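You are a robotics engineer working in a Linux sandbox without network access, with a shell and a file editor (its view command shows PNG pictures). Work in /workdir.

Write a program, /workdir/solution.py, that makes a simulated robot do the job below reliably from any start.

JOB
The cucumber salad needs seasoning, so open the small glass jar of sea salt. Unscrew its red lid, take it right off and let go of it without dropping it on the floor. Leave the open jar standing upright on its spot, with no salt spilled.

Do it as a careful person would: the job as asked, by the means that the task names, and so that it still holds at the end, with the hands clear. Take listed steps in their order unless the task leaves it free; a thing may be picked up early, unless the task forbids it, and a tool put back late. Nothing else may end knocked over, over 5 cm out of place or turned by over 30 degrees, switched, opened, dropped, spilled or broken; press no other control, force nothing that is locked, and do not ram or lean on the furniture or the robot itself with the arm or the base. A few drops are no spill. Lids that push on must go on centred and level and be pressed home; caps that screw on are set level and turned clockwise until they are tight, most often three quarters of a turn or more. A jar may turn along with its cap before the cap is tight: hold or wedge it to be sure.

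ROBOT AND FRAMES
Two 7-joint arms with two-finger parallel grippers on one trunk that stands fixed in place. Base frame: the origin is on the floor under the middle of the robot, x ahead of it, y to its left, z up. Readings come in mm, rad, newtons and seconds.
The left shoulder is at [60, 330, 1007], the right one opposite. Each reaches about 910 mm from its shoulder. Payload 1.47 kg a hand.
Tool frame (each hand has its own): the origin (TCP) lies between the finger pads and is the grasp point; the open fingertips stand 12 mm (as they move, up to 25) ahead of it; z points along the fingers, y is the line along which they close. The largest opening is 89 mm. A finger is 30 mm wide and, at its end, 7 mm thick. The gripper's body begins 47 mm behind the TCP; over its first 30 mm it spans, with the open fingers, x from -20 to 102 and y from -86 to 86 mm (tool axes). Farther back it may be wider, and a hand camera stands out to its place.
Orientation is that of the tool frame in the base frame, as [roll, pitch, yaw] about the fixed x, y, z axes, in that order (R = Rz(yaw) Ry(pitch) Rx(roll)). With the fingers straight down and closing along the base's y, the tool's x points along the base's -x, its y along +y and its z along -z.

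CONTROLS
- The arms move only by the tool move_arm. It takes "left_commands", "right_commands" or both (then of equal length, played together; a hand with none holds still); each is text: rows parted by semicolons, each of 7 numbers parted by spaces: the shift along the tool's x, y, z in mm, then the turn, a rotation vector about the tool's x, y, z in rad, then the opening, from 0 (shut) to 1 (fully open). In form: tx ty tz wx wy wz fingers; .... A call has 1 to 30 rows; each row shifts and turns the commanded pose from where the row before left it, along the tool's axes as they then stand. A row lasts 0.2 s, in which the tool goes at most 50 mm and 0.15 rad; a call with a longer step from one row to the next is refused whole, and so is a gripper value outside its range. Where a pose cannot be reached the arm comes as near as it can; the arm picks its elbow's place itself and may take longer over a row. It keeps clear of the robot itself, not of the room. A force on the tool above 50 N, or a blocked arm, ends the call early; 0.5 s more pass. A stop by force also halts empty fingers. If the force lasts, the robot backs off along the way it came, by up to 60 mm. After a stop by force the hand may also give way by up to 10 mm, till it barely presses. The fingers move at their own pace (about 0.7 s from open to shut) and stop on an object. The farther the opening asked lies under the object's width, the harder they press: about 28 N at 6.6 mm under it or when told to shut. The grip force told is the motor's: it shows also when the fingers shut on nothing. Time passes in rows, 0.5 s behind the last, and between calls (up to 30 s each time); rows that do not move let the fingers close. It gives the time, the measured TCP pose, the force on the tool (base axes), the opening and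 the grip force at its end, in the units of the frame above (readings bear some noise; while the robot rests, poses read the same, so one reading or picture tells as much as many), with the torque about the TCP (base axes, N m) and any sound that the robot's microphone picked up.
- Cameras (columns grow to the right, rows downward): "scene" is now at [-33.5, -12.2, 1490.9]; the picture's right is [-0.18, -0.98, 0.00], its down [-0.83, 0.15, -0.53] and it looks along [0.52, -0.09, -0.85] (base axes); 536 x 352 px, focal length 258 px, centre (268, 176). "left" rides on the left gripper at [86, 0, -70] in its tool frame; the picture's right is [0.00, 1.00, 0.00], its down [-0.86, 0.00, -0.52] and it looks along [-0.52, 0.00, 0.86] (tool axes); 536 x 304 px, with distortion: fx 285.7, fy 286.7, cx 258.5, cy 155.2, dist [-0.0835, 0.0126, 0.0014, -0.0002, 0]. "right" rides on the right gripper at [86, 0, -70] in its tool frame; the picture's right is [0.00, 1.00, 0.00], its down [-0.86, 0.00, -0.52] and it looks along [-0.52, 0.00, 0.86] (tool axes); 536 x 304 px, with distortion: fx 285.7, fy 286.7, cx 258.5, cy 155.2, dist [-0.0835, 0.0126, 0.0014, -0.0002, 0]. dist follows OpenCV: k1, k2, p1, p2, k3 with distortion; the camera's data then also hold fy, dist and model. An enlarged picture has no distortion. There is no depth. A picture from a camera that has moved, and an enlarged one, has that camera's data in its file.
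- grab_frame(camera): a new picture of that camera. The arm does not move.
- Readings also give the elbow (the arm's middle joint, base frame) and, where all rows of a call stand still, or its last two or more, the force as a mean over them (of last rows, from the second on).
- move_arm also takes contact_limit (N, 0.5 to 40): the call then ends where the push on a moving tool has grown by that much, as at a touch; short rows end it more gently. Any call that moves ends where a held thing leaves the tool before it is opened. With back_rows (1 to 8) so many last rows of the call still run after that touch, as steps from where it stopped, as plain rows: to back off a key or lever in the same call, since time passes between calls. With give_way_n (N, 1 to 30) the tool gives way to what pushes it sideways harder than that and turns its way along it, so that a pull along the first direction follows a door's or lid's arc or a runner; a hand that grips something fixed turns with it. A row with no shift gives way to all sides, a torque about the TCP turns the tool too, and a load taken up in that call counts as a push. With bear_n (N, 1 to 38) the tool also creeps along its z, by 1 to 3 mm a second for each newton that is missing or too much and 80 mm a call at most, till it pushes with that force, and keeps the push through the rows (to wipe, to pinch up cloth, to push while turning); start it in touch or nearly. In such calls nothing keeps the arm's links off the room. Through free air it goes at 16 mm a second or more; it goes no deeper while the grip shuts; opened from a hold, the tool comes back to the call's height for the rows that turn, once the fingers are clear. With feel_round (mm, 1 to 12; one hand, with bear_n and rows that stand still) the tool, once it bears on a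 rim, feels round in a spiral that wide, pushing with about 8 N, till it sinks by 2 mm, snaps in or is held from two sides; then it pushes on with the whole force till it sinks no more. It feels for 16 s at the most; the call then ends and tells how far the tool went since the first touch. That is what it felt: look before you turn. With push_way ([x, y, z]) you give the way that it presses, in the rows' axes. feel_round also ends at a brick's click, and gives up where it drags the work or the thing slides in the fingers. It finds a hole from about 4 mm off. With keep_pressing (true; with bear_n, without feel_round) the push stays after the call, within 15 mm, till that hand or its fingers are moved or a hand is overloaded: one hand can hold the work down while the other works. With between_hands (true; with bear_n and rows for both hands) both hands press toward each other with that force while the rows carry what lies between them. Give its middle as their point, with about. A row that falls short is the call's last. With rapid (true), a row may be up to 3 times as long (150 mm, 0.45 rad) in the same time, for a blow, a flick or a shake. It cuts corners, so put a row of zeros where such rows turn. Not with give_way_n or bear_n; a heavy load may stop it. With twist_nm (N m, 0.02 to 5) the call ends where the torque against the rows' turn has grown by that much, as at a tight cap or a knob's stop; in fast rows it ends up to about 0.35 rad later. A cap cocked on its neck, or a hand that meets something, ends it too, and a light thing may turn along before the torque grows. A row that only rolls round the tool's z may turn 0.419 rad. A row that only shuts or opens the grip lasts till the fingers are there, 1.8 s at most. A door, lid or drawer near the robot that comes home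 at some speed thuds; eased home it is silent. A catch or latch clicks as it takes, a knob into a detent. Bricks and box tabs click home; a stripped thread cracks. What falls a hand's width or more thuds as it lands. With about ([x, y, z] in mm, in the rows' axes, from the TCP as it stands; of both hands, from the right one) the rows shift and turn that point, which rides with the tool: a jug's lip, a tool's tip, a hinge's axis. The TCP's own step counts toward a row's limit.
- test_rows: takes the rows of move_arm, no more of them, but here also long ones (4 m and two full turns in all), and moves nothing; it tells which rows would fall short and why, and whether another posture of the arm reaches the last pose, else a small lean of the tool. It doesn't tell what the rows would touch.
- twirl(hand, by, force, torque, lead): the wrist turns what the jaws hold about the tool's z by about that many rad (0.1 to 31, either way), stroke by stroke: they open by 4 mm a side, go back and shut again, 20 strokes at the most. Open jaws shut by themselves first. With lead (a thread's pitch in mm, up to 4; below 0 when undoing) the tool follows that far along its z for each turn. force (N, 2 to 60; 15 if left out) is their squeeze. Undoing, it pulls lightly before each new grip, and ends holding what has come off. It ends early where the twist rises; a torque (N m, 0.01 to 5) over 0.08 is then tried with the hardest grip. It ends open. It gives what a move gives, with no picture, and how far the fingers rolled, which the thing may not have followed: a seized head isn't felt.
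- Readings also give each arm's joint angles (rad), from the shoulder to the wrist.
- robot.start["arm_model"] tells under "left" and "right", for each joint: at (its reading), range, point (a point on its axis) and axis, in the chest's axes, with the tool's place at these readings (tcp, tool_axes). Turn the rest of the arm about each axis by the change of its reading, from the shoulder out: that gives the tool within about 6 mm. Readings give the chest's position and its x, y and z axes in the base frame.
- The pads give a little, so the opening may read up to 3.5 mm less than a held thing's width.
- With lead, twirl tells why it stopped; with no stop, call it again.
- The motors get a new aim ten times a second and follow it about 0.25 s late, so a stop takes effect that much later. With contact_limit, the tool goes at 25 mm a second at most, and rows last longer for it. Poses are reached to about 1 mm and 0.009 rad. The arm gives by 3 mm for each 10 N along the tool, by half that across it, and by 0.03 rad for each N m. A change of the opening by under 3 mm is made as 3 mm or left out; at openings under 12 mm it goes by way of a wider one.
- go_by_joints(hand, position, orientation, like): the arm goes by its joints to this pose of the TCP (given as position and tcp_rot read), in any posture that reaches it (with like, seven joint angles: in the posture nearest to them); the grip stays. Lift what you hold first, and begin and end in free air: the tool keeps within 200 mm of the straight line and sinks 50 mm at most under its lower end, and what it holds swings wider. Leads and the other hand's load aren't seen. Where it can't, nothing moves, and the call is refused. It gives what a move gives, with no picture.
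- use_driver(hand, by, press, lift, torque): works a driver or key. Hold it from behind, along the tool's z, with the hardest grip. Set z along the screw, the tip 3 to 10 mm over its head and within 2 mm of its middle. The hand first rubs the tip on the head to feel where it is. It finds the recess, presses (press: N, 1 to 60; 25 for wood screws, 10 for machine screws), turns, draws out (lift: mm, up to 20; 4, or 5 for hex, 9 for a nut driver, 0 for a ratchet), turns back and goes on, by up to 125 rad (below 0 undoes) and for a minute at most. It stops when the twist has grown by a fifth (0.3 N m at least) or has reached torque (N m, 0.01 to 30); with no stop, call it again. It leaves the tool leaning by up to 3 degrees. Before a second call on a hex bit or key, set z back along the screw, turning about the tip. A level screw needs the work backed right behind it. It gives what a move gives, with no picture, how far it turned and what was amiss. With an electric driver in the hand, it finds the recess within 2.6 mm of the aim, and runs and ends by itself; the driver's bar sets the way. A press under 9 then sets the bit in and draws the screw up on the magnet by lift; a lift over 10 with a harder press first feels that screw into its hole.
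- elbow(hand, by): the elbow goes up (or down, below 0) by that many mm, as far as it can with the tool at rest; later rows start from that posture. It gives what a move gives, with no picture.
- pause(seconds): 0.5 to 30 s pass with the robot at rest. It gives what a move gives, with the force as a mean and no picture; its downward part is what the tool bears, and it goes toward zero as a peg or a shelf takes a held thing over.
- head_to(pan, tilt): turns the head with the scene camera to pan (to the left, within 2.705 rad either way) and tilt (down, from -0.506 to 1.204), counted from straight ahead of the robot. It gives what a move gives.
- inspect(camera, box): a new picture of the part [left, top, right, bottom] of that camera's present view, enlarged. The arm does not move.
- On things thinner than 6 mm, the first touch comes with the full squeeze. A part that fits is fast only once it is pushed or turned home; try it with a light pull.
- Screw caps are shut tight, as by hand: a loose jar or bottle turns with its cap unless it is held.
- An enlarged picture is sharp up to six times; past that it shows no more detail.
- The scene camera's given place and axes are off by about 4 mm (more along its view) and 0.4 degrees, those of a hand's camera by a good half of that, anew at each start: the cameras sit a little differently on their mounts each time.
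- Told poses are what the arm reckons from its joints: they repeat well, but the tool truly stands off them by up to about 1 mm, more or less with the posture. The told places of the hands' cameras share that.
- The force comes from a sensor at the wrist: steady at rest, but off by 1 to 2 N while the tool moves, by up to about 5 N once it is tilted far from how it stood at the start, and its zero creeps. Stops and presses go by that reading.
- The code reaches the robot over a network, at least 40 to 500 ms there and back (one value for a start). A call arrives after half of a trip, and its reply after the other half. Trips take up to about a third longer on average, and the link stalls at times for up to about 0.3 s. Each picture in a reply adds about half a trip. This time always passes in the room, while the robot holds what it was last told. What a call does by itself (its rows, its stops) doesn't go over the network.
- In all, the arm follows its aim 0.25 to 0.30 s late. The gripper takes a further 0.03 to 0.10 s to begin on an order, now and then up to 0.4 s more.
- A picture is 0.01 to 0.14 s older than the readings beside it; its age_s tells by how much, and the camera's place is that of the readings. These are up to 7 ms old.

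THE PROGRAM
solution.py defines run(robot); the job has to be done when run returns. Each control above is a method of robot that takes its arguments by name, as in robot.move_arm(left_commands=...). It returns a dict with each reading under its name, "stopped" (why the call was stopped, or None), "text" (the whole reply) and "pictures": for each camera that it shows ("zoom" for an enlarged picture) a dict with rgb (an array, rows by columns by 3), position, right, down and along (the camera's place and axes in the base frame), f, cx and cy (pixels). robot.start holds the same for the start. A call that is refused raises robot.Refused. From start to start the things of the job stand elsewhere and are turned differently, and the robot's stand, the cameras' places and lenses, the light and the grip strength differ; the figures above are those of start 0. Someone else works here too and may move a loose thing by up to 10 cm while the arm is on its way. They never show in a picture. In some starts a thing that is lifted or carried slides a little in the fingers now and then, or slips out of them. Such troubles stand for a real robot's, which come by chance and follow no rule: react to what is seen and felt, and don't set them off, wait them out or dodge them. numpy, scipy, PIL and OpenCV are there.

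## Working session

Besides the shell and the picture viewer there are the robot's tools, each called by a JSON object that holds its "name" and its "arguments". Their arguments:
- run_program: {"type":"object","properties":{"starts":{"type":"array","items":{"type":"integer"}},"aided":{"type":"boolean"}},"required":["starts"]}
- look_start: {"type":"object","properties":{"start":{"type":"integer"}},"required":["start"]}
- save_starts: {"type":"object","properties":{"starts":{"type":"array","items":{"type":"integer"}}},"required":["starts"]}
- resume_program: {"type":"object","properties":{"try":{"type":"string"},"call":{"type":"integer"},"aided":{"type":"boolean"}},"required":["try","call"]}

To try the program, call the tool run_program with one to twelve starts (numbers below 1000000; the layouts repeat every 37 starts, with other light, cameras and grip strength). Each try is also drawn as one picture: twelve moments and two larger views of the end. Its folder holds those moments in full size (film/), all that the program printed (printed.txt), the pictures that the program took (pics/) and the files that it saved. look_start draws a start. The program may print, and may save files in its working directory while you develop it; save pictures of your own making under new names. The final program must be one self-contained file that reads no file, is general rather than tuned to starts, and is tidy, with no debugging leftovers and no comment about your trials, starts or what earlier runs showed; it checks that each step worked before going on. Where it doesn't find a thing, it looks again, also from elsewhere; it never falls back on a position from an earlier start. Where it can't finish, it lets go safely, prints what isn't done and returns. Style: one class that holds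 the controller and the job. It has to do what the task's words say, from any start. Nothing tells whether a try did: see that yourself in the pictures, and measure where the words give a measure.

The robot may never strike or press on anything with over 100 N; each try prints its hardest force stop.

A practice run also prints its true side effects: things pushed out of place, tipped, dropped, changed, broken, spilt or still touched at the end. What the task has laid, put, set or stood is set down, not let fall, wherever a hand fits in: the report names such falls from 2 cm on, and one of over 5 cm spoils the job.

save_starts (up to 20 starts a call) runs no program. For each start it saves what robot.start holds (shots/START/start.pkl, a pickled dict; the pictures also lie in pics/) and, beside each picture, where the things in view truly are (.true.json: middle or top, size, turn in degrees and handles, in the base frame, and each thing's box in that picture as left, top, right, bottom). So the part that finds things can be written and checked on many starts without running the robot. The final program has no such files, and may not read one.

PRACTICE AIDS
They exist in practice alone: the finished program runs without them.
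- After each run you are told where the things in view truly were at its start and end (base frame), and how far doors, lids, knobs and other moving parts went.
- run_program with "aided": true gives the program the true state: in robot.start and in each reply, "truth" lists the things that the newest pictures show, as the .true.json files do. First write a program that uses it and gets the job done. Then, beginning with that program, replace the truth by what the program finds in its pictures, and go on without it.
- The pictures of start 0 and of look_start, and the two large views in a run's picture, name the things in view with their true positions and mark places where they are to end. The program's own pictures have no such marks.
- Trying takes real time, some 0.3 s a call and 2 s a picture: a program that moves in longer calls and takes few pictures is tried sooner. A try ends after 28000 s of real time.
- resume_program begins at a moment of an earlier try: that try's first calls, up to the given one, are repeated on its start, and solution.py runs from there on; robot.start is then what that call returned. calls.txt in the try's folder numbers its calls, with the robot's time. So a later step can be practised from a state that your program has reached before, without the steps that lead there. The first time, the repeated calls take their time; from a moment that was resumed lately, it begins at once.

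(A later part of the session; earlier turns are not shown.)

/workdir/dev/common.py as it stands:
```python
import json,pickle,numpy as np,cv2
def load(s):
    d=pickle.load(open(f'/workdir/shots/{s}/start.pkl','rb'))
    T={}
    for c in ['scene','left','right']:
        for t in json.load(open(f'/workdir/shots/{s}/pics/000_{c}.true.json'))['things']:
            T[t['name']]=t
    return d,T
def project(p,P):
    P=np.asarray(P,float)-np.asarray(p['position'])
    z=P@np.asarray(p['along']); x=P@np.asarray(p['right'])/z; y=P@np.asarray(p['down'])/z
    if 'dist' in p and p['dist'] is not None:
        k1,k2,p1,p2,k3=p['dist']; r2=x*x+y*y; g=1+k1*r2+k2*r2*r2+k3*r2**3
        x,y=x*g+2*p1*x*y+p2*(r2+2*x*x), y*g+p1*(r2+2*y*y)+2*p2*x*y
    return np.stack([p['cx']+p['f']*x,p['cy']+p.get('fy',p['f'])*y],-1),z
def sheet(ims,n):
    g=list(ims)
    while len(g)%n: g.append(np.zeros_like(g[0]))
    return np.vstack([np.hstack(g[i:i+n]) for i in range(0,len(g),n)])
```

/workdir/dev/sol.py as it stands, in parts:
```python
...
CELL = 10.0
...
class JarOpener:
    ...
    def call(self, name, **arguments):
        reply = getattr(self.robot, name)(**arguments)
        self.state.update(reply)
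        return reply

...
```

```bash
cd /workdir && cat runs/011_start10/log.txt | cut -c1-220; cat runs/011_start10/printed.txt | tail -20
```

```text
1 t3 go_b l n1  [ 281.   556.7 1249.9] q -0.74 -0.35 -0.04 1.55 -0.01 1.94 -2.37 F [ 0.4 -0.1  0. ] Tz 0.00 w 88.7 0.0 | oth  | sal [ 450. -169.  971.] y46 t0 red [ 450. -169. 1019.] y46 t0  
2 t6 go_b r n1  [ 280.2 -557.2 1250. ] q -0.78 -0.35 -0.02 1.55 -0.01 1.94 -2.40 F [0.5 0.2 0.1] Tz -0.02 w 88.7 0.1 | oth  | sal [ 450. -169.  971.] y46 t0 red [ 450. -169. 1019.] y46 t0  
    4 LOOK scene (0.0, -19.5) [ 448.7 -165.9 1033.4] err [-1.3  3.1  7.6] [ 452. -167. 1031.]:1.00 [ 449. -166. 1033.]:1.00
    PLAN holder left carrier left {'left': -91} work None lid [ 580. -200.] 0.0s
7 t12 go_b l n1  [ 451.   -16.3 1182.7] q 0.30 -0.20 0.01 2.15 1.54 1.24 -1.93 F [ 1.7  1.2 -0.8] Tz -0.44 w 88.7 0.2 | oth  | sal [ 450. -169.  971.] y46 t0 red [ 450. -169. 1019.] y46 t0  
    9 LOOK left (0.0, -19.5) [ 449.2 -169.5 1027.8] err [-0.8 -0.5  2. ] [ 449. -168. 1030.]:1.00 [ 449. -170. 1028.]:1.00
10 t14 move l n6  [ 450.5  -34.3 1066.6] q 0.33 -0.04 0.04 2.28 1.66 1.21 -2.22 F [ 1.8  1.3 -0.6] Tz -0.44 w 88.7 0.1 | oth  | sal [ 450. -169.  971.] y46 t0 red [ 450. -169. 1019.] y46 t0  
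    12 LOOK left (0.0, -19.5) [ 449.5 -169.4 1028.5] err [-0.5 -0.4  2.7] [ 449. -169. 1029.]:1.00 [ 450. -169. 1028.]:1.00
13 t20 move l n5 cl [452.5 -59.  977.7] q 0.35 0.17 0.07 2.27 1.77 1.19 -2.45 F [ 1.9  1.4 -0.6] Tz -0.46 w 88.7 0.1 | oth  | sal [ 450. -169.  971.] y46 t0 red [ 450. -169. 1019.] y46 t0  
    14 LOOK left (0.0, -19.5) [ 449.1 -171.1 1028.1] err [-0.9 -2.1  2.3] [ 449. -171. 1028.]:1.00
15 t23 move l n3 cl [ 450.  -115.4  977.2] q 0.42 0.24 0.13 2.18 1.87 1.08 -2.46 F [ 1.8  1.3 -0.7] Tz -0.44 w 88.7 0.0 | oth  | sal [ 450. -169.  971.] y46 t0 red [ 450. -169. 1019.] y46 t0  
    16 LOOK left (0.0, -19.5) [ 449.6 -169.  1028.4] err [-0.4 -0.   2.6] [ 450. -169. 1028.]:1.00
17 t26 move l n3 cl [ 449.9 -163.4  976.8] q 0.48 0.31 0.17 2.08 1.93 0.99 -2.45 F [ 1.9  1.  -0.5] Tz -0.46 w 88.7 0.0 | oth  | sal [ 450. -169.  971.] y46 t0 red [ 450. -169. 1019.] y46 t0  
    18 LOOK left (0.0, -19.5) [ 449.9 -168.4 1028.5] err [-0.1  0.6  2.7] [ 450. -168. 1028.]:1.00
19 t27 move l n1 cl [ 450.3 -161.9  977.7] q 0.48 0.31 0.17 2.08 1.92 1.00 -2.46 F [ 2.   1.4 -0.8] Tz -0.47 w 88.7 0.1 | oth  | sal [ 450. -169.  971.] y46 t0 red [ 450. -169. 1019.] y46 t0  
20 t29 move l n1  [ 450.4 -162.1  977.9] q 0.48 0.31 0.17 2.07 1.92 1.00 -2.46 F [ 2.   1.2 -0.7] Tz -0.45 w 56.1 27.7 | oth  | sal [ 450. -169.  972.] y46 t0 red [ 450. -169. 1019.] y46 t0  
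    21 LOOK left (0.0, -19.5) [ 449.9 -168.3 1028.4] err [-0.1  0.7  1.6] [ 450. -168. 1028.]:1.00
22 t36 go_b r n1  [ 450.5 -168.1 1178.1] q 0.31 -0.12 0.07 1.56 0.01 1.70 2.58 F [ 0.5 -0.4  0. ] Tz 0.00 w 88.7 0.1 | oth [ 2.   1.7 -0.4] | sal [ 450. -169.  972.] y46 t0 red [ 450. -169. 1019.] y46 t0  
23 t37 move r n4  [ 449.  -169.2 1083.6] q 0.30 -0.20 0.08 1.92 0.02 1.42 2.58 F [ 0.7 -0.4  0. ] Tz 0.00 w 67.9 0.1 | oth [ 2.   1.6 -0.4] | sal [ 450. -169.  972.] y46 t0 red [ 450. -169. 1019.] y46 t0  
    24 LOOK left (0.0, -19.5) [ 449.9 -168.2 1028.4] err [-0.1  0.8  1.6] [ 450. -168. 1028.]:1.00
    25 LOOK right (0.0, -19.5) [ 449.7 -168.4 1020.6] err [-0.3  0.6 -6.2] [ 450. -168. 1021.]:1.00
26 t41 move r n7 cl [ 450.  -167.9 1034.9] q 0.30 -0.19 0.09 2.04 0.01 1.29 2.57 F [ 0.1 -0.4  0.5] Tz 0.00 w 67.9 0.1 | oth [ 2.3  1.9 -0.5] | sal [ 450. -169.  972.] y46 t0 red [ 450. -169. 1019.] y46 t0  
27 t42 move r n1  [ 450.  -168.  1035.3] q 0.30 -0.19 0.09 2.05 0.01 1.29 2.58 F [ 1.4 -2.5  0.3] Tz 0.02 w 50.5 27.7 | oth [ 0.9  2.4 -0.5] | sal [ 450. -169.  972.] y46 t0 red [ 450. -169. 1019.] y46 t0  
28 t45 move r n9  [ 449.6 -167.9 1036.2] q 0.47 -0.20 -0.07 2.06 -0.02 1.28 1.38 F [ 0.3 -0.6  0. ] Tz -0.05 w 50.5 27.9 | oth [1.7 2.4 0. ] | sal [ 450. -169.  972.] y46 t0 red [ 450. -169. 1020.] y116 t0  
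29 t46 move r n1  [ 449.8 -167.2 1036.1] q 0.47 -0.20 -0.07 2.05 -0.02 1.28 1.38 F [ 0.  -0.1  0. ] Tz -0.01 w 63.5 0.0 | oth [ 2.1  2.1 -0.4] | sal [ 450. -169.  972.] y46 t0 red [ 450. -169. 1020.] y116 t0  
30 t49 move r n9  [ 449.4 -168.5 1036.4] q 0.34 -0.20 0.05 2.05 0.01 1.28 2.58 F [ 0.1 -0.4 -0.2] Tz 0.00 w 63.5 0.1 | oth [ 1.8  1.8 -0.6] | sal [ 450. -169.  972.] y46 t0 red [ 450. -169. 1020.] y116 t0  
31 t50 move r n1  [ 449.7 -168.8 1036.5] q 0.34 -0.20 0.05 2.05 0.01 1.28 2.58 F [ 0.1 -0.6 -0.1] Tz 0.00 w 50.8 27.7 | oth [ 1.9  1.6 -0.7] | sal [ 450. -169.  972.] y46 t0 red [ 450. -169. 1020.] y116 t0  
32 t53 move r n9  [ 450.3 -168.7 1037.2] q 0.42 -0.20 -0.03 2.05 -0.00 1.28 1.38 F [-1.  -2.4  0.4] Tz -0.04 w 50.8 27.3 | oth [ 2.4  2.4 -0.6] | sal [ 450. -169.  972.] y46 t0 red [ 450. -169. 1021.] y-174 t0  
33 t54 move r n1  [ 450.3 -168.7 1037.2] q 0.42 -0.20 -0.03 2.05 0.00 1.28 1.37 F [ 0.   0.1 -0.3] Tz 0.00 w 63.5 0.1 | oth [ 2.1  2.1 -0.5] | sal [ 450. -169.  972.] y46 t0 red [ 450. -169. 1021.] y-174 t0  
34 t57 move r n9  [ 450.  -168.5 1036.4] q 0.30 -0.19 0.08 2.04 0.02 1.29 2.58 F [ 0.  -0.7 -0.3] Tz 0.00 w 63.5 0.0 | oth [ 2.   1.5 -0.6] | sal [ 450. -169.  972.] y46 t0 red [ 450. -169. 1021.] y-174 t0  
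35 t59 move r n1  [ 450.  -168.6 1036.5] q 0.30 -0.19 0.08 2.04 0.01 1.29 2.58 F [ 0.3 -0.5 -0.1] Tz 0.00 w 49.9 27.9 | oth [ 2.   1.4 -0.5] | sal [ 450. -169.  972.] y46 t0 red [ 450. -169. 1021.] y-174 t0  
36 t61 move r n9  [ 449.7 -168.5 1037.4] q 0.46 -0.19 -0.06 2.05 -0.02 1.29 1.38 F [-0.2 -0.4  0.1] Tz -0.03 w 49.9 27.7 | oth [ 2.   1.4 -0.6] | sal [ 450. -169.  972.] y46 t0 red [ 450. -169. 1021.] y-104 t0  
37 t62 move r n1  [ 449.7 -168.5 1037.4] q 0.46 -0.19 -0.05 2.05 -0.02 1.29 1.38 F [-0.1 -0.2 -0.1] Tz 0.00 w 63.9 0.0 | oth [ 2.1  1.7 -0.6] | sal [ 450. -169.  972.] y46 t0 red [ 450. -169. 1021.] y-104 t0  
38 t65 move r n9  [ 449.6 -168.6 1037.3] q 0.33 -0.19 0.06 2.04 0.01 1.29 2.59 F [ 0.3  0.2 -0.2] Tz -0.01 w 64.5 0.0 | oth [ 1.8  1.6 -0.5] | sal [ 450. -169.  972.] y46 t0 red [ 450. -169. 1021.] y-104 t0  
39 t67 move r n1  [ 449.8 -168.8 1037.4] q 0.33 -0.19 0.06 2.04 0.01 1.29 2.58 F [ 0.  -0.1  0.3] Tz -0.01 w 50.5 27.3 | oth [ 2.1  1.3 -0.3] | sal [ 450. -169.  972.] y46 t0 red [ 450. -169. 1021.] y-104 t0  
40 t69 move r n9  [ 449.7 -168.7 1038. ] q 0.41 -0.20 -0.02 2.05 -0.01 1.29 1.37 F [ 0.2 -0.2  0.2] Tz -0.01 w 50.5 28.4 | oth [ 2.3  1.8 -0.3] | sal [ 450. -169.  972.] y46 t0 red [ 450. -169. 1022.] y-34 t0  
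41 t72 move r n12 cl [ 449.7 -168.7 1050.3] q 0.41 -0.20 -0.02 2.01 -0.01 1.32 1.37 F [ 0.2 -0.3 -0.1] Tz 0.00 w 50.5 27.6 | oth [ 2.1  1.4 -0.7] | sal [ 450. -169.  972.] y46 t0 red [ 449. -169. 1034.] y-34 t0  
DROP right [ 449.7 -168.7 1050.3]
42 t74 move r n1  [ 449.7 -168.7 1050.3] q 0.41 -0.20 -0.02 2.01 -0.01 1.32 1.37 F [ 0.2 -0.3  0. ] Tz 0.00 w 62.3 0.1 | oth [ 2.1  1.5 -0.7] | sal [ 450. -169.  972.] y46 t0 red [ 450. -169. 1022.] y-34 t0  
43 t75 move r n1  [ 449.3 -168.8 1053.6] q 0.41 -0.20 -0.02 2.00 -0.00 1.33 1.37 F [-3.9 -1.7  8.4] Tz 0.00 w 0.0 22.0 | oth [ 4.3  2.  -0.6] | sal [ 451. -168.  972.] y46 t0 red [ 451. -168. 1022.] y-38 t0  
45 t81 move r n1  [ 448.9 -168.9 1054. ] q 0.41 -0.20 -0.02 2.00 -0.00 1.34 1.37 F [ 0.3 -0.2  0.3] Tz -0.01 w 67.9 0.1 | oth [ 0.8  0.5 -0.5] | sal [ 449. -169.  972.] y46 t0 red [ 449. -169. 1022.] y-39 t0  
46 t82 move r n1  [ 450.  -168.6 1078.9] q 0.41 -0.19 -0.02 1.93 -0.00 1.41 1.37 F [-0.2 -0.4  0. ] Tz -0.01 w 67.9 0.1 | oth [ 1.5  0.5 -0.6] | sal [ 449. -169.  972.] y46 t0 red [ 449. -169. 1022.] y-39 t0  
    47 LOOK right (0.0, -15.0) None  [ 450. -171. 1026.]:1.00
    48 LOOK left (-18.0, -19.5) None  [ 452. -193.  963.]:0.20
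49 t85 move r n9  [ 449.5 -168.7 1084.4] q 0.29 -0.20 0.09 1.91 0.02 1.42 2.58 F [0.4 0.1 0.3] Tz 0.00 w 67.9 0.0 | oth [ 1.9  0.6 -0.4] | sal [ 449. -169.  972.] y46 t0 red [ 449. -169. 1022.] y-39 t0  
    50 LOOK left (0.0, -19.5) [ 449.1 -166.9 1031.7] err [0.1 2.1 4.9] [ 449. -167. 1032.]:1.00
    51 LOOK right (0.0, -19.5) [ 448.4 -169.4 1024.9] err [-0.6 -0.4 -1.9] [ 448. -169. 1025.]:1.00
52 t89 move r n6 cl [ 449.1 -168.5 1038. ] q 0.29 -0.20 0.10 2.05 0.02 1.29 2.57 F [ 0.4 -0.1  0.3] Tz 0.01 w 67.9 0.0 | oth [ 1.6  1.1 -0.6] | sal [ 449. -169.  972.] y46 t0 red [ 449. -169. 1022.] y-39 t0  
53 t90 move r n1  [ 449.1 -168.7 1038.4] q 0.29 -0.20 0.10 2.05 0.02 1.29 2.58 F [ 3.1 -0.8  0.5] Tz -0.01 w 50.8 28.3 | oth [-0.4  2.   0. ] | sal [ 449. -169.  972.] y46 t0 red [ 449. -169. 1022.] y-39 t0  
54 t93 move r n9  [ 451.  -169.3 1038.9] q 0.37 -0.19 0.02 2.04 0.00 1.29 1.39 F [ 6.3 -1.1  0.1] Tz -0.97 w 50.5 26.8 | oth [-4.3  2.2  0.3] | sal [ 447. -162.  972.] y77 t1 red [ 446. -162. 1022.] y0 t1  
55 t94 move r n1  [ 451.4 -169.3 1038.9] q 0.37 -0.19 0.02 2.04 0.00 1.30 1.39 F [ 4.3 -0.8  0.2] Tz -0.98 w 50.5 27.8 | oth [-3.5  2.   0.1] | sal [ 447. -162.  972.] y77 t0 red [ 447. -162. 1022.] y0 t0  
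56 t95 move r n12 cl [ 451.2 -168.7 1039.5] q 0.37 -0.19 0.02 2.04 0.00 1.29 1.37 F [ 2.  -0.6 -0.2] Tz -0.02 w 50.5 27.2 | oth [ 1.1  2.  -0.5] | sal [ 447. -162.  972.] y77 t1 red [ 446. -162. 1022.] y1 t0 | STOP stopp
57 t96 move r n1  [ 450.8 -168.7 1039.6] q 0.37 -0.19 0.02 2.04 0.00 1.29 1.37 F [ 3.  -0.8 -0.1] Tz -0.03 w 50.5 27.6 | oth [ 0.   2.3 -0.7] | sal [ 447. -162.  972.] y77 t1 red [ 446. -162. 1023.] y2 t1  
58 t98 move r n1  [ 450.4 -168.6 1039.4] q 0.37 -0.19 0.02 2.03 0.01 1.30 1.36 F [ 0.3 -0.3  0.3] Tz -0.01 w 63.5 0.1 | oth [ 1.5  1.5 -0.7] | sal [ 447. -162.  972.] y77 t0 red [ 447. -162. 1022.] y3 t0  
59 t100 move r n9  [ 450.9 -169.3 1039.3] q 0.26 -0.20 0.12 2.04 0.03 1.29 2.56 F [-0.3  0.   0.3] Tz -0.02 w 63.5 0.5 | oth [ 2.2  1.4 -0.7] | sal [ 447. -162.  972.] y77 t0 red [ 447. -163. 1022.] y-15 t0  
60 t102 move r n1  [ 448.9 -165.8 1041.7] q 0.26 -0.20 0.13 2.04 0.04 1.30 2.56 F [-5.7  5.2  5.2] Tz 0.06 w 50.8 27.9 | oth [ 8.5 -3.3 -0.6] | sal [ 451. -163.  972.] y77 t0 red [ 451. -163. 1022.] y-15 t0  
61 t103 move r n1  [ 448.7 -165.6 1041.7] q 0.26 -0.20 0.13 2.04 0.03 1.30 2.57 F [-4.2  3.7  4.9] Tz 0.07 w 50.8 27.9 | oth [ 8.1 -2.8 -0.5] | sal [ 451. -162.  972.] y77 t0 red [ 450. -163. 1022.] y-15 t0  
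62 t106 move r n9  [ 451.  -168.7 1041.4] q 0.34 -0.19 0.05 2.03 0.01 1.30 1.40 F [0.  0.8 4. ] Tz -1.38 w 50.5 26.1 | oth [ 0.2  0.6 -0.3] | sal [ 447. -162.  972.] y108 t0 red [ 447. -163. 1022.] y17 t0  
63 t108 move r n12 cl [ 450.6 -168.5 1041.3] q 0.34 -0.19 0.05 2.03 0.01 1.31 1.41 F [ 0.4 -0.2  0.6] Tz -0.25 w 50.5 26.1 | oth [ 0.8  1.3 -0.1] | sal [ 447. -162.  972.] y109 t0 red [ 447. -162. 1022.] y17 t0 | STOP st
64 t109 move r n1  [ 450.7 -168.5 1041.3] q 0.34 -0.19 0.05 2.03 0.01 1.30 1.41 F [ 0.6 -0.3  2.4] Tz -0.11 w 50.5 26.7 | oth [ 1.2  1.4 -0.5] | sal [ 447. -162.  972.] y109 t0 red [ 447. -163. 1022.] y17 t0  
65 t110 move r n1  [ 451.5 -169.  1040.2] q 0.34 -0.19 0.05 2.03 0.01 1.30 1.41 F [ 0.3 -0.3  0.1] Tz -0.02 w 63.9 0.0 | oth [ 1.5  1.1 -0.6] | sal [ 447. -162.  972.] y108 t0 red [ 447. -163. 1022.] y17 t0  
66 t112 move r n9  [ 450.7 -168.8 1040.3] q 0.23 -0.19 0.15 2.03 0.03 1.30 2.56 F [ 0.2 -0.1  0.1] Tz -0.01 w 63.9 0.0 | oth [ 1.5  0.9 -0.5] | sal [ 447. -162.  972.] y108 t0 red [ 447. -163. 1022.] y17 t0  
67 t114 move r n1  [ 448.  -165.3 1043. ] q 0.23 -0.20 0.15 2.03 0.04 1.30 2.56 F [-5.1  4.7  3.6] Tz 0.04 w 50.8 27.7 | oth [ 6.8 -2.1 -0.3] | sal [ 450. -162.  972.] y109 t0 red [ 450. -163. 1022.] y17 t0  
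68 t115 move r n1  [ 447.8 -165.  1043. ] q 0.23 -0.20 0.15 2.03 0.04 1.30 2.56 F [-4.   3.3  3.5] Tz 0.03 w 50.8 28.0 | oth [ 6.5 -1.8 -0.4] | sal [ 449. -162.  972.] y109 t0 red [ 449. -163. 1022.] y16 t0  
69 t118 move r n9  [ 449.  -166.4 1043.7] q 0.31 -0.20 0.07 2.04 0.02 1.29 1.38 F [-2.2  1.7  2.9] Tz -0.78 w 50.5 26.8 | oth [ 4.1 -1.3  0.9] | sal [ 447. -162.  973.] y159 t4 red [ 448. -165. 1023.] y67 t4  
70 t119 move r n1  [ 448.8 -166.2 1043.7] q 0.32 -0.20 0.07 2.04 0.02 1.29 1.37 F [-2.   1.6  2.4] Tz -0.72 w 50.5 26.6 | oth [ 3.6 -0.9  0.9] | sal [ 447. -162.  973.] y159 t4 red [ 448. -165. 1023.] y68 t4  
71 t121 move r n12 cl [ 448.2 -166.8 1043.7] q 0.32 -0.20 0.07 2.04 0.02 1.30 1.36 F [0.3 0.1 0.5] Tz -0.01 w 50.5 27.0 | oth [2.2 0.7 0.1] | sal [ 447. -162.  973.] y159 t4 red [ 448. -166. 1023.] y68 t4 | STOP stopped 
72 t122 move r n2  [ 449.  -166.3 1043.5] q 0.32 -0.20 0.07 2.03 0.02 1.30 1.36 F [-0.5 -0.1  5. ] Tz -0.02 w 50.5 26.5 | oth [ 1.6  1.7 -0.2] | sal [ 447. -162.  973.] y159 t3 red [ 448. -165. 1023.] y69 t3  
73 t123 move r n1  [ 448.9 -166.5 1043.5] q 0.32 -0.20 0.07 2.03 0.02 1.30 1.36 F [ 0.3 -0.1  0.3] Tz -0.02 w 63.5 0.0 | oth [ 1.3  1.  -0.6] | sal [ 447. -162.  973.] y159 t4 red [ 448. -165. 1023.] y69 t4  
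74 t126 move r n9  [ 449.  -166.4 1037.8] q 0.20 -0.19 0.18 2.04 0.04 1.29 2.57 F [ 0.5 -0.1 -0.1] Tz -0.02 w 63.5 0.1 | oth [ 2.   0.9 -0.4] | sal [ 447. -162.  973.] y159 t4 red [ 448. -165. 1023.] y69 t4  
75 t128 move r n1  [ 448.6 -166.  1037.9] q 0.20 -0.19 0.18 2.04 0.04 1.30 2.56 F [-1.   0.6 -0.2] Tz -0.02 w 50.8 27.9 | oth [ 3.5  0.7 -0.4] | sal [ 447. -162.  973.] y159 t4 red [ 449. -165. 1024.] y69 t1  
76 t130 move r n9  [ 448.6 -166.3 1038.3] q 0.29 -0.19 0.10 2.04 0.01 1.30 1.36 F [0.5 1.2 0.3] Tz -0.01 w 50.8 28.0 | oth [ 2.7  0.7 -0.3] | sal [ 447. -163.  973.] y159 t4 red [ 448. -166. 1024.] y139 t1  
77 t133 move r n12 cl [ 449.  -165.8 1050.6] q 0.29 -0.19 0.10 2.00 0.01 1.33 1.36 F [ 0.   0.3 -0.1] Tz -0.03 w 50.8 27.4 | oth [ 2.1  1.2 -0.6] | sal [ 447. -162.  973.] y159 t4 red [ 448. -165. 1036.] y139 t1  
78 t134 move r n1  [ 449.  -166.1 1066.7] q 0.29 -0.19 0.10 1.96 0.01 1.38 1.36 F [ 0.2  0.1 -0.2] Tz -0.02 w 50.8 27.5 | oth [ 2.3  0.6 -0.4] | sal [ 447. -162.  973.] y159 t4 red [ 448. -165. 1052.] y139 t1  
79 t136 move r n7  [ 580.5 -200.4 1066.9] q 0.21 0.20 0.04 1.51 -0.01 1.43 1.84 F [-0.2  0.   0.5] Tz 0.00 w 50.8 27.6 | oth [ 2.   1.1 -0.3] | sal [ 447. -162.  973.] y159 t4 red [ 580. -200. 1053.] y104 t1  
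80 t138 move r n6  [ 578.9 -199.3  963. ] q 0.21 0.22 0.04 1.78 -0.01 1.15 1.84 F [0.3 0.2 0.2] Tz -0.02 w 50.8 27.7 | oth [ 1.9  1.2 -0.5] | sal [ 447. -162.  973.] y159 t4 red [ 579. -198.  949.] y104 t1  
81 t142 move r n20 cl [ 579.4 -199.3  942.8] q 0.21 0.24 0.04 1.81 -0.01 1.09 1.84 F [0.3 0.1 0.9] Tz -0.02 w 50.8 27.7 | oth [ 2.2  1.3 -0.5] | sal [ 447. -162.  973.] y159 t4 red [ 579. -198.  929.] y104 t1 | STOP stop
82 t144 move r n1  [ 579.4 -199.3  942.8] q 0.21 0.24 0.04 1.81 -0.01 1.09 1.84 F [0.4 0.2 0.5] Tz -0.02 w 67.6 0.1 | oth [ 2.2  1.  -0.5] | sal [ 447. -162.  973.] y159 t4 red [ 579. -198.  927.] y104 t0  
83 t145 move r n5  [ 579.2 -199.6 1083. ] q 0.22 0.21 0.04 1.45 -0.01 1.48 1.83 F [ 0.  -0.5 -0.3] Tz -0.02 w 67.6 0.1 | oth [ 2.2  0.7 -0.6] | sal [ 447. -162.  973.] y159 t4 red [ 579. -198.  927.] y104 t0  
    85 LOOK right (0.0, -15.0) [ 578.2 -198.2  929.1] err [-0.8 -0.2 -5.3] [ 578. -195.  924.]:0.97 [ 578. -198.  929.]:1.00
86 t148 move r n4  [ 544.4 -208.3 1178.2] q 0.22 0.17 0.03 1.22 -0.01 1.75 1.83 F [0.5 0.1 0.3] Tz -0.02 w 67.6 0.1 | oth [ 2.2  0.8 -0.5] | sal [ 447. -162.  973.] y159 t4 red [ 579. -198.  927.] y104 t0  
87 t150 go_b r n1  [ 279.7 -556.6 1250.2] q -0.79 -0.35 -0.01 1.55 -0.01 1.94 1.84 F [0.4 0.1 0.3] Tz -0.01 w 67.6 0.1 | oth [ 2.3  1.4 -0.4] | sal [ 447. -162.  973.] y159 t4 red [ 579. -198.  927.] y104 t0  
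88 t151 move l n4 cl [ 447.4 -163.2  978.5] q 0.50 0.28 0.19 2.12 2.04 0.95 -2.51 F [ 2.   0.9 -0.1] Tz -0.46 w 57.4 28.1 | oth  | sal [ 447. -162.  973.] y159 t4 red [ 579. -198.  927.] y104 t0 | STOP stopped in row 3 (
89 t152 move l n1  [ 447.4 -163.3  978.6] q 0.50 0.28 0.19 2.12 2.04 0.95 -2.51 F [ 2.1  1.  -0.5] Tz -0.51 w 88.7 0.0 | oth  | sal [ 446. -159.  971.] y159 t0 red [ 579. -198.  927.] y104 t0  
90 t154 move l n5  [448.6 -98.6 988.5] q 0.41 0.16 0.13 2.26 1.94 1.06 -2.47 F [ 2.3  1.3 -0.9] Tz -0.55 w 88.7 0.1 | oth  | sal [ 446. -159.  971.] y159 t0 red [ 579. -198.  927.] y104 t0  
91 t156 move l n7  [ 448.9  -17.9 1177.7] q 0.31 -0.25 0.04 2.22 1.61 1.15 -1.94 F [ 2.   1.  -0.4] Tz -0.52 w 88.7 0.2 | oth  | sal [ 446. -159.  971.] y159 t0 red [ 579. -198.  927.] y104 t0  
    93 LOOK left (-18.0, -19.5) [ 445.8 -162.2 1023.5] err [-0.2 -3.2 -2.3] [ 446. -159. 1028.]:1.00 [ 446. -162. 1024.]:1.00 [  246. -1793. -1189.]:0.22
The jar stands open on its spot and its lid lies on the worktop.
FAULT ('lidslip', 0)
    PLAN holder left carrier left {'left': -91} work None lid [ 580. -200.] 0.0s
DROP right [ 449.7 -168.7 1050.3]
    47 LOOK right (0.0, -15.0) None  [ 450. -171. 1026.]:1.00
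    48 LOOK left (-18.0, -19.5) None  [ 452. -193.  963.]:0.20
The jar stands open on its spot and its lid lies on the worktop.
```

```bash
cd /workdir && sed -n 318,425p dev/sol.py; awk 'length>110' dev/sol.py | wc -l; python -m pyflakes dev/sol.py 2>&1 | head
```

```text
            for place, share in fits:
                if share > (0.55 if outline == OPEN_JAR else 0.7) and plausible(place, 0.0):
                    return place
        return None

    def turn_head(self, place):
        offset = place - self.robot.start["pictures"]["scene"]["position"]
        tilt = np.arctan2(-offset[2], np.hypot(*offset[:2]))
        self.call("head_to", pan=float(np.arctan2(offset[1], offset[0])), tilt=float(np.clip(tilt, 0.3, 1.15)))

    def find_jar(self):
        """Look for the jar with the head, then all round, then with the hands' cameras."""
        def sightings():
            yield self.look("scene", self.outline, self.jar, (400, 25))
            for hand in HANDS:
                self.park(hand)
            for pan in (0.0, 0.6, -0.6):
                self.call("head_to", pan=pan, tilt=0.8)
                yield self.look("scene", self.outline, self.jar, (400, 25))
            for hand in HANDS:
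                for turn in (0.0, 0.6):
                    joints = np.array([turn, *PARKED[1:], -2.8])
                    self.swing(hand, *self.forward(hand, joints)[:2], joints)
                    yield self.look(hand, self.outline, self.jar, (400, 25))
                self.park(hand)

        place = next((seen for seen in sightings() if seen is not None), None)
        if place is None:
            raise RuntimeError("the jar is not to be seen standing anywhere")
        self.jar = place

    def hidden_cells(self, picture, line, radius):
        """The map cells that a body round a line of points hides from a camera."""
        camera = np.array(picture["position"])
        rays = np.dstack([GRID, np.full(GRID.shape[:2], self.jar[2] - JAR_HEIGHT)]) - camera
        rays /= np.linalg.norm(rays, axis=-1, keepdims=True)
        points = np.linspace(line[:-1], line[1:], 8).reshape(-1, 3) - camera
        return np.any((rays @ points.T) ** 2 > np.sum(points ** 2, axis=1) - radius ** 2, axis=-1)

    def map_worktop(self):
        """Find the bare worktop round the jar, which looks like the patch that the jar stands on."""
        foot = self.jar - JAR_HEIGHT * UP
        self.turn_head(foot)
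        picture = self.call("grab_frame", camera="scene")["pictures"]["scene"]
        pixels = self.project(picture, np.dstack([GRID, np.full(GRID.shape[:2], foot[2])])).astype(np.float32)
        smooth = cv2.GaussianBlur(picture["rgb"], (0, 0), 1.2)
        colour = np.log(8.0 + cv2.remap(smooth, pixels, None, cv2.INTER_LINEAR, borderValue=(255, 255, 255)))
        hidden = self.hidden_cells(picture, [foot, self.jar], JAR_WIDTH - 10)
        colour -= np.median(colour[(self.apart(GRID, foot) < 160) & ~hidden], axis=0)
        tint, shade = np.ptp(colour, axis=-1), np.abs(colour.mean(-1))
        plain = (hidden | ((tint < 0.2) & (shade < 0.55))).astype(np.uint8)
        labels = cv2.connectedComponents(cv2.morphologyEx(plain, cv2.MORPH_OPEN, np.ones((5, 5))))[1]
        corners = cv2.convexHull(cv2.findNonZero((labels == self.on_map(labels, foot)).astype(np.uint8)))
        extent = cv2.fillConvexPoly(np.zeros_like(plain), corners, 1)
        bare = extent & (plain | ((tint < 0.45) & (shade < 1.15)))  # with the sheen of the lamps
        things = cv2.erode(extent, np.ones((5, 5))) > bare
        for hand in HANDS:
            links = self.forward(hand, np.array(self.state[hand + "_joint angles"]))[2]
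            things &= ~self.hidden_cells(picture, links, ARM_RADIUS)
        self.room = CELL * cv2.distanceTransform(np.pad(bare, 1), cv2.DIST_L2, 5)[1:-1, 1:-1]
        self.clearance = CELL * np.minimum(cv2.distanceTransform((~things).astype(np.uint8), cv2.DIST_L2, 5), 99)

    @staticmethod
    def on_map(layer, places):
        cells = np.rint((np.asarray(places)[..., :2] - GRID[0, 0]) / CELL).astype(int)
        cells = np.clip(cells, 0, np.array(layer.shape) - 1)
        return layer[cells[..., 0], cells[..., 1]]

    # ------------------------------------------------------------------ planning

    def footprint(self, route, heading):
        """Discs (middles, radii) that cover a hand which takes the jar and carries it along a route."""
        backs = np.array([0, 80, 130, 180, 230, 280, 330])
        middles = route[:, None] - backs[:, None] * self.along(heading)
        return middles.reshape(-1, 3), np.tile(np.where(backs > 0, 90.0, 55.0), len(route))

    def pick_heading(self, hand, route, for_turning, berth):
        """A way for a hand to point along a whole route, within reach and clear of other things."""
        if self.reach(hand, route).max() > SIDE_REACH:
            return None
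        lean = np.interp(self.reach(hand, route[0]), (450, 600, 750, 890), (48, 40, 35, 20))
        for change in (0, -5, 5, -10, 10, -15, 15, -20, 20):
            heading = self.bearing(hand, route[0]) + INWARD[hand] * np.radians(lean + change)
            middles, radii = self.footprint(route, heading)
            if np.any(self.on_map(self.clearance, middles) < radii + berth):
                continue
            if for_turning and abs(heading - self.bearing(OTHER[hand], route[-1])) > np.radians(145):
                continue
            poses = (self.side_pose(place, heading, *stage)
                     for stage in APPROACH[::-2] for place in (route[0], route[-1]))
            if all(self.posture(hand, *pose) is not None for pose in poses):
                return heading
        return None

    def pick_lid_place(self, hand, place, heading, footprints):
        """The nearest bare spot for the lid, beyond the jar and off the other hand's ways."""
        cells = GRID[(self.room > 80) & (self.clearance > 110)]
        cells = cells[(self.apart(cells, place) < 280) & ((cells - place[:2]) @ self.along(heading)[:2] > 0)]
        cells = cells[(self.reach(hand, cells) > DOWN_REACH[0]) & (self.reach(hand, cells) < DOWN_REACH[1])]
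        for middles, radii in footprints:
            cells = cells[np.all(self.apart(cells[:, None], middles) > radii + 80, axis=1)]
        if not len(cells):
            return None
        cost = self.apart(cells, place) - 0.5 * np.minimum(self.on_map(self.room, cells), 150)
        return cells[np.argmin(cost)]

    def plan(self):
        """Share out the work: on the jar's spot, else at the nearest place that suits. False if none does."""
2
python3.13: No module named pyflakes
```

```bash
cd /workdir && cat dev/ends.py; cat dev/spy.py; ls runs/009_* | head -30
```

```text
import cv2,glob,sys,numpy as np
sys.path.insert(0,'/workdir/dev')
from common import sheet
ims=[]
for r in sorted(glob.glob(f'/workdir/runs/{sys.argv[1]}_*')):
    im=cv2.imread(r+'/film.png')[600:1000,15:625]; im=cv2.resize(im,(500,328),interpolation=cv2.INTER_AREA)
    cv2.putText(im,r.split('_')[-1],(5,320),0,0.7,(0,255,255),2); ims.append(im)
cv2.imwrite('/workdir/dev/m.png',sheet(ims,3))

# ---- practice logging
np.set_printoptions(precision=1,suppress=True,linewidth=250)
class Spy:
    def __init__(s,r): s.r=r; s.start=r.start; s.Refused=r.Refused; s.n=0; s.T={}; s.upd(r.start)
    def upd(s,o):
        for t in o.get('truth',[]) or []: s.T[t['name']]=t
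    def tr(s):
        return ' '.join('%s %s y%d t%d'%(n[:3],np.array(s.T[n]['centre']),s.T[n]['yaw'],s.T[n]['tilt']) for n in('salt jar','red lid') if n in s.T)
    def __getattr__(s,name):
        def f(**k):
            s.n+=1
            try: o=getattr(s.r,name)(**k)
            except s.r.Refused as e: print(s.n,name,'REFUSED',e); raise
            s.upd(o)
            if name in('move_arm','go_by_joints'):
                h=k.get('hand') or ('left' if 'left_commands' in k else 'right')
                rows=k.get(h+'_commands','').count(';')+1
                extra=[l for l in o['text'].split('\n') if not l.startswith(('left_','right_','chest','head','clock','left joints','right joints','stopped'))]; g=OTHER[h]
                print(s.n,'t%.0f'%o['clock'],name[:4],h[0],'n%d'%rows,'cl' if 'contact_limit' in k else '',np.array(o[h+'_position']),'q',' '.join('%.2f'%v for v in o[h+'_joint angles']),'F',np.array(o[h+'_contact_force']),'Tz %.2f'%o[h+'_ft_torque'][2],'w',o[h+'_grip_width'],o[h+'_grip_force'],'| oth',np.array(o[g+'_contact_force']) if o[g+'_grip_force']>5 else '','|',s.tr(),'| STOP %s'%o['stopped'].split('; the commanded')[0].replace('the force on the tool changed by as much as was asked','touch') if o['stopped'] else '',extra or '')
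            return o
        return f
_look=JarOpener.look; _plan=JarOpener.plan; _fit=JarOpener.fit; _map=JarOpener.map_worktop
def look(self,camera,outline,*a,**k):
    self._fits=[]; r=_look(self,camera,outline,*a,**k); T=self.robot.T; e=''
    nm='red lid' if outline==LOOSE_LID else 'salt jar'
    if r is not None and nm in T: e='err %s'%(r-np.array(T[nm]['centre'])-[0,0,7.4 if nm=='red lid' else 54.8])
    print('   ',self.robot.n,'LOOK',camera,outline,r,e,' '.join(self._fits)); return r
def fit(self,*a):
    r=_fit(self,*a); self._fits.append('%s:%.2f'%(r[0].round(),r[1])); return r
def plan(self):
    import time; t=time.process_time(); ok=_plan(self)
    if not ok: print('    PLAN failed'); return ok
    print('    PLAN holder',self.holder,'carrier',self.carrier,{h:round(np.degrees(v)) for h,v in self.heading.items()},'work',self.work_place,'lid',self.lid_place,'%.1fs'%(time.process_time()-t)); return ok
def map_worktop(self):
    _map(self); im=np.dstack([np.clip(self.room,0,200),(self.room>80)*120,(self.clearance==0)*255]).astype('u1')[::-1,::-1]
    cv2.imwrite('map.png',cv2.resize(im,None,fx=3,fy=3,interpolation=0)); np.savez('map.npz',room=self.room,clearance=self.clearance,jar=self.jar)
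JarOpener.look=look; JarOpener.plan=plan; JarOpener.fit=fit; JarOpener.map_worktop=map_worktop
def run(robot):
    import builtins,io,re
    log=open('log.txt','w'); real=builtins.print
    def pr(*a,**k):
        real(*a,file=log); t=' '.join(str(x) for x in a)
        if not (isinstance(a[0],int) or 'LOOK' in t) or ('STOP' in t and 'touch' not in t) or 'REFUSED' in t or ('LOOK' in t and 'None' in t) or 'heard' in t: real(re.sub(r' q [-0-9. ]* F',' F',t)[:260])
    globals()['print']=pr
    try: JarOpener(Spy(robot)).run()
    finally: log.close()
runs/009_start1003:
calls.txt
film
film.png
log.txt
map.npz
map.png
pics
printed.txt
solution.py

runs/009_start1005:
calls.txt
film
film.png
log.txt
map.npz
map.png
pics
printed.txt
solution.py

runs/009_start1010:
calls.txt
film
film.png
log.txt
map.npz
map.png
pics
```

```bash
cd /workdir && sed -n 292,322p dev/sol.py; awk 'length>110 {print FILENAME": "FNR": "length}' dev/sol.py; cp dev/sol.py solution.py; python -c "import ast;ast.parse(open('solution.py').read())"; python - <<'E'
# start numbers never used so far, one per layout
import random
random.seed(5)
print([ (37*random.randint(60,20000)+l) for l in (2,3,4,6,12,18,19,0,7,9,14,16)])
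print([ (37*random.randint(60,20000)+l) for l in (1,5,8,10,11,13,15,17,20,21,22,23)])
print([ (37*random.randint(60,20000)+l) for l in range(24,36)])
E
```

```text
        found = least_squares(misfit, guess, loss="cauchy", f_scale=tolerance / 2)
        return found.x, np.mean(np.abs(found.fun) < tolerance)

    def enlarge(self, camera, patch):
        """A closer picture of a small patch."""
        left, top, width, height = cv2.boundingRect(patch.astype(np.uint8))
        size = np.array(patch.shape[::-1])
        half = size * max(1 / 12, 0.8 * max(width, height) / size[1])
        middle = np.clip([left + width / 2, top + height / 2], half, size - half)
        box = [int(value) for value in (*(middle - half), *(middle + half))]
        return self.call("inspect", camera=camera, box=box)["pictures"]["zoom"]

    def look(self, camera, outline, near=None, within=(150.0, 25.0)):
        """Where one camera sees this outline: near a place (level, in height) or anywhere in reach."""
        def plausible(place, slack):
            if near is None:
                return min(self.reach(hand, place) for hand in HANDS) < 950 + slack and place[2] > 700 - slack
            return self.apart(place, near) < within[0] + slack and abs(place[2] - near[2]) < within[1] + slack

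        picture = self.call("grab_frame", camera=camera)["pictures"][camera]
        for patch in self.red_patches(picture, outline):
            fits = [self.fit(picture, patch, outline)]
            small = max(cv2.boundingRect(patch.astype(np.uint8))[2:]) < 80
            if small and plausible(fits[0][0], 0.3 * np.linalg.norm(fits[0][0] - picture["position"])):
                closer = self.enlarge(camera, patch)
                fits = [self.fit(closer, part, outline) for part in self.red_patches(closer, outline)]
            for place, share in fits:
                if share > (0.55 if outline == OPEN_JAR else 0.7) and plausible(place, 0.0):
                    return place
        return None

dev/sol.py: 326: 111
dev/sol.py: 378: 113
[311912, 436899, 644840, 37376, 566741, 304158, 65102, 192363, 139460, 452963, 570924, 301159]
[463833, 661454, 125845, 698052, 304521, 18106, 264972, 497075, 341086, 222983, 474399, 195716]
[89453, 170484, 541558, 155834, 162569, 4395, 8688, 256182, 263472, 203311, 204089, 352978]
```

```bash
cd /workdir && python - <<'E'
s=open('dev/sol.py').read()
a='''        tilt = np.arctan2(-offset[2], np.hypot(*offset[:2]))
        self.call("head_to", pan=float(np.arctan2(offset[1], offset[0])), tilt=float(np.clip(tilt, 0.3, 1.15)))
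'''
b='''        tilt = np.clip(np.arctan2(-offset[2], np.hypot(*offset[:2])), 0.3, 1.15)
        self.call("head_to", pan=float(np.arctan2(offset[1], offset[0])), tilt=float(tilt))
'''
assert a in s; s=s.replace(a,b)
a='''        self.clearance = CELL * np.minimum(cv2.distanceTransform((~things).astype(np.uint8), cv2.DIST_L2, 5), 99)
'''
b='''        self.clearance = CELL * cv2.distanceTransform((~things).astype(np.uint8), cv2.DIST_L2, 5).clip(0, 99)
'''
assert a in s; s=s.replace(a,b)
open('dev/sol.py','w').write(s)
E
awk 'length>110' dev/sol.py | wc -l; cp dev/sol.py solution.py; python -c "import solution"
```

```text
0
```

{"name": "run_program", "arguments": {"starts": [311912,436899,644840,37376,566741,304158,65102,192363,139460,452963,570924,301159]}}

```text
start 311912: the program ran to its end; ended at 123 s after 70 calls; force stops 0; side effects: none; picture: runs/012_start311912/film.png
truly, at the start (base frame, mm): salt jar middle [649.0, -105.0, 971.0], turned 131.0 degrees; red lid middle [649.0, -105.0, 1019.0], turned 131.0 degrees
truly, at the end (base frame, mm): salt jar middle [650.0, -104.0, 971.0], turned 131.0 degrees; red lid middle [501.0, -211.0, 927.0], turned 17.0 degrees; top end island unit drawer middle [607.0, -60.0, 788.0], slid to 0.0 (shut 0.0, open 475.0)
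truly, parts that move: top end island unit drawer slides from 0 (shut) to 475 (open) mm: 0 at the start, 0 to 0 on the way, 0 at the end; second end island unit drawer slides from 0 (shut) to 475 (open) mm: 0 at the start, 0 to 0 on the way, 0 at the end
The jar stands open on its spot and its lid lies on the worktop.

start 436899: the program ran to its end; ended at 108 s after 71 calls; force stops 0; side effects: none; picture: runs/012_start436899/film.png
truly, at the start (base frame, mm): salt jar middle [791.0, -12.0, 971.0], turned 177.0 degrees
truly, at the end (base frame, mm): salt jar middle [792.0, -13.0, 971.0], turned 176.0 degrees; top end island unit drawer middle [607.0, -160.0, 788.0], slid to 0.0 (shut 0.0, open 475.0)
truly, parts that move: top end island unit drawer slides from 0 (shut) to 475 (open) mm: 0 at the start, 0 to 0 on the way, 0 at the end; second end island unit drawer slides from 0 (shut) to 475 (open) mm: 0 at the start, 0 to 0 on the way, 0 at the end
The jar stands open on its spot and its lid lies on the worktop.

start 644840: the program ran to its end; ended at 108 s after 71 calls; force stops 0; side effects: none; picture: runs/012_start644840/film.png
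truly, at the start (base frame, mm): salt jar middle [821.0, -65.0, 971.0], turned 77.0 degrees
truly, at the end (base frame, mm): salt jar middle [824.0, -62.0, 971.0], turned 79.0 degrees; salad plate middle [803.0, 350.0, 932.0], turned -90.0 degrees; top end island unit drawer middle [657.0, -110.0, 788.0], slid to 0.0 (shut 0.0, open 475.0); red lid middle [540.0, -250.0, 927.0], turned -36.0 degrees
truly, parts that move: top end island unit drawer slides from 0 (shut) to 475 (open) mm: 0 at the start, 0 to 0 on the way, 0 at the end; second end island unit drawer slides from 0 (shut) to 475 (open) mm: 0 at the start, 0 to 0 on the way, 0 at the end
The jar stands open on its spot and its lid lies on the worktop.

start 37376: the program ran to its end; ended at 108 s after 59 calls; force stops 0; side effects: none; picture: runs/012_start37376/film.png
truly, at the start (base frame, mm): salt jar middle [537.0, 425.0, 971.0], turned -111.0 degrees; red lid middle [537.0, 425.0, 1019.0], turned -111.0 degrees
truly, at the end (base frame, mm): salt jar middle [537.0, 425.0, 971.0], turned -111.0 degrees; red lid middle [631.0, 521.0, 927.0], turned 133.0 degrees; top end island unit drawer middle [507.0, 422.0, 788.0], slid to 0.0 (shut 0.0, open 475.0); salad plate middle [285.0, 851.0, 932.0], turned -45.0 degrees
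truly, parts that move: top end island unit drawer slides from 0 (shut) to 475 (open) mm: 0 at the start, 0 to 0 on the way, 0 at the end; second end island unit drawer slides from 0 (shut) to 475 (open) mm: 0 at the start, 0 to 0 on the way, 0 at the end
The jar stands open on its spot and its lid lies on the worktop.

start 566741: the program ran to its end; ended at 134 s after 70 calls; force stops 0; side effects: none; picture: runs/012_start566741/film.png
truly, at the start (base frame, mm): salt jar middle [780.0, 93.0, 971.0], turned 66.0 degrees
truly, at the end (base frame, mm): salt jar middle [781.0, 93.0, 971.0], turned 65.0 degrees; top end island unit drawer middle [657.0, -110.0, 788.0], slid to 0.0 (shut 0.0, open 475.0); red lid middle [580.0, 269.0, 927.0], turned -50.0 degrees
truly, parts that move: top end island unit drawer slides from 0 (shut) to 475 (open) mm: 0 at the start, 0 to 0 on the way, 0 at the end; second end island unit drawer slides from 0 (shut) to 475 (open) mm: 0 at the start, 0 to 0 on the way, 0 at the end
The jar stands open on its spot and its lid lies on the worktop.

start 304158: the program ran to its end; ended at 123 s after 70 calls; force stops 0; side effects: none; picture: runs/012_start304158/film.png
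truly, at the start (base frame, mm): salt jar middle [632.0, 64.0, 971.0], turned -3.0 degrees; red lid middle [632.0, 64.0, 1019.0], turned -3.0 degrees; salad plate middle [703.0, 400.0, 932.0], turned -90.0 degrees
truly, at the end (base frame, mm): salt jar middle [632.0, 64.0, 971.0], turned -3.0 degrees; red lid middle [491.0, 180.0, 927.0], turned -118.0 degrees; top end island unit drawer middle [557.0, -60.0, 788.0], slid to 0.0 (shut 0.0, open 475.0)
truly, parts that move: top end island unit drawer slides from 0 (shut) to 475 (open) mm: 0 at the start, 0 to 0 on the way, 0 at the end; second end island unit drawer slides from 0 (shut) to 475 (open) mm: 0 at the start, 0 to 0 on the way, 0 at the end
The jar stands open on its spot and its lid lies on the worktop.

start 65102: the program ran to its end; ended at 108 s after 71 calls; force stops 0; side effects: none; picture: runs/012_start65102/film.png
truly, at the start (base frame, mm): salt jar middle [666.0, 130.0, 971.0], turned 141.0 degrees; red lid middle [666.0, 130.0, 1019.0], turned 141.0 degrees; top end island unit drawer middle [607.0, -110.0, 788.0], slid to 0.0 (shut 0.0, open 475.0); salad plate middle [753.0, 350.0, 932.0], turned -90.0 degrees
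truly, at the end (base frame, mm): salt jar middle [667.0, 130.0, 971.0], turned 141.0 degrees; red lid middle [510.0, 221.0, 927.0], turned 26.0 degrees; top end island unit drawer middle [607.0, -110.0, 788.0], slid to 0.0 (shut 0.0, open 475.0)
truly, parts that move: top end island unit drawer slides from 0 (shut) to 475 (open) mm: 0 at the start, 0 to 0 on the way, 0 at the end; second end island unit drawer slides from 0 (shut) to 475 (open) mm: 0 at the start, 0 to 0 on the way, 0 at the end
The jar stands open on its spot and its lid lies on the worktop.

start 192363: the program ran to its end; ended at 103 s after 61 calls; force stops 0; side effects: none; picture: runs/012_start192363/film.png
truly, at the start (base frame, mm): salt jar middle [376.0, -111.0, 971.0], turned 155.0 degrees; red lid middle [376.0, -111.0, 1019.0], turned 155.0 degrees
truly, at the end (base frame, mm): salt jar middle [378.0, -112.0, 971.0], turned 157.0 degrees; red lid middle [500.0, -180.0, 927.0], turned 82.0 degrees; top end island unit drawer middle [557.0, -60.0, 788.0], slid to 0.0 (shut 0.0, open 475.0)
truly, parts that move: top end island unit drawer slides from 0 (shut) to 475 (open) mm: 0 at the start, 0 to 0 on the way, 0 at the end; second end island unit drawer slides from 0 (shut) to 475 (open) mm: 0 at the start, 0 to 0 on the way, 0 at the end
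The jar stands open on its spot and its lid lies on the worktop.

start 139460: the program ran to its end; ended at 86 s after 58 calls; force stops 0; side effects: none; picture: runs/012_start139460/film.png
truly, at the start (base frame, mm): salt jar middle [598.0, -201.0, 971.0], turned 171.0 degrees; red lid middle [598.0, -201.0, 1019.0], turned 171.0 degrees
truly, at the end (base frame, mm): salt jar middle [598.0, -201.0, 971.0], turned 171.0 degrees; red lid middle [489.0, -279.0, 927.0], turned 56.0 degrees; top end island unit drawer middle [607.0, -110.0, 788.0], slid to 0.0 (shut 0.0, open 475.0)
truly, parts that move: top end island unit drawer slides from 0 (shut) to 475 (open) mm: 0 at the start, 0 to 0 on the way, 0 at the end; second end island unit drawer slides from 0 (shut) to 475 (open) mm: 0 at the start, 0 to 0 on the way, 0 at the end
The jar stands open on its spot and its lid lies on the worktop.

start 452963: the program ran to its end; ended at 101 s after 57 calls; force stops 0; side effects: none; picture: runs/012_start452963/film.png
truly, at the start (base frame, mm): salt jar middle [646.0, 182.0, 971.0], turned 162.0 degrees; red lid middle [646.0, 182.0, 1019.0], turned 162.0 degrees
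truly, at the end (base frame, mm): salt jar middle [650.0, 181.0, 971.0], turned 160.0 degrees; red lid middle [570.0, 290.0, 927.0], turned 45.0 degrees; salad plate middle [803.0, 300.0, 932.0], turned -90.0 degrees; top end island unit drawer middle [657.0, -160.0, 788.0], slid to 0.0 (shut 0.0, open 475.0)
truly, parts that move: top end island unit drawer slides from 0 (shut) to 475 (open) mm: 0 at the start, 0 to 0 on the way, 0 at the end; second end island unit drawer slides from 0 (shut) to 475 (open) mm: 0 at the start, 0 to 0 on the way, 0 at the end
The jar stands open on its spot and its lid lies on the worktop.

start 570924: the program ran to its end; ended at 95 s after 57 calls; force stops 0; side effects: none; picture: runs/012_start570924/film.png
truly, at the start (base frame, mm): salt jar middle [640.0, 119.0, 971.0], turned -25.0 degrees; red lid middle [640.0, 119.0, 1019.0], turned -25.0 degrees
truly, at the end (base frame, mm): salt jar middle [640.0, 119.0, 971.0], turned -25.0 degrees; red lid middle [531.0, 199.0, 927.0], turned -139.0 degrees; top end island unit drawer middle [607.0, -160.0, 788.0], slid to 0.0 (shut 0.0, open 475.0); salad plate middle [753.0, 300.0, 932.0], turned -90.0 degrees
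truly, parts that move: top end island unit drawer slides from 0 (shut) to 475 (open) mm: 0 at the start, 0 to 0 on the way, 0 at the end; second end island unit drawer slides from 0 (shut) to 475 (open) mm: 0 at the start, 0 to 0 on the way, 0 at the end
The jar stands open on its spot and its lid lies on the worktop.

start 301159: the program ran to its end; ended at 100 s after 58 calls; force stops 0; side effects: none; picture: runs/012_start301159/film.png
truly, at the start (base frame, mm): salt jar middle [607.0, 215.0, 971.0], turned -128.0 degrees; red lid middle [607.0, 215.0, 1019.0], turned -128.0 degrees
truly, at the end (base frame, mm): salt jar middle [607.0, 215.0, 971.0], turned -128.0 degrees; red lid middle [551.0, 340.0, 927.0], turned 117.0 degrees; top end island unit drawer middle [657.0, -110.0, 788.0], slid to 0.0 (shut 0.0, open 475.0); salad plate middle [803.0, 350.0, 932.0], turned -90.0 degrees
truly, parts that move: top end island unit drawer slides from 0 (shut) to 475 (open) mm: 0 at the start, 0 to 0 on the way, 0 at the end; second end island unit drawer slides from 0 (shut) to 475 (open) mm: 0 at the start, 0 to 0 on the way, 0 at the end
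The jar stands open on its spot and its lid lies on the worktop.
```

```bash
cd /workdir && python dev/ends.py 012
```

```text
(no output)
```

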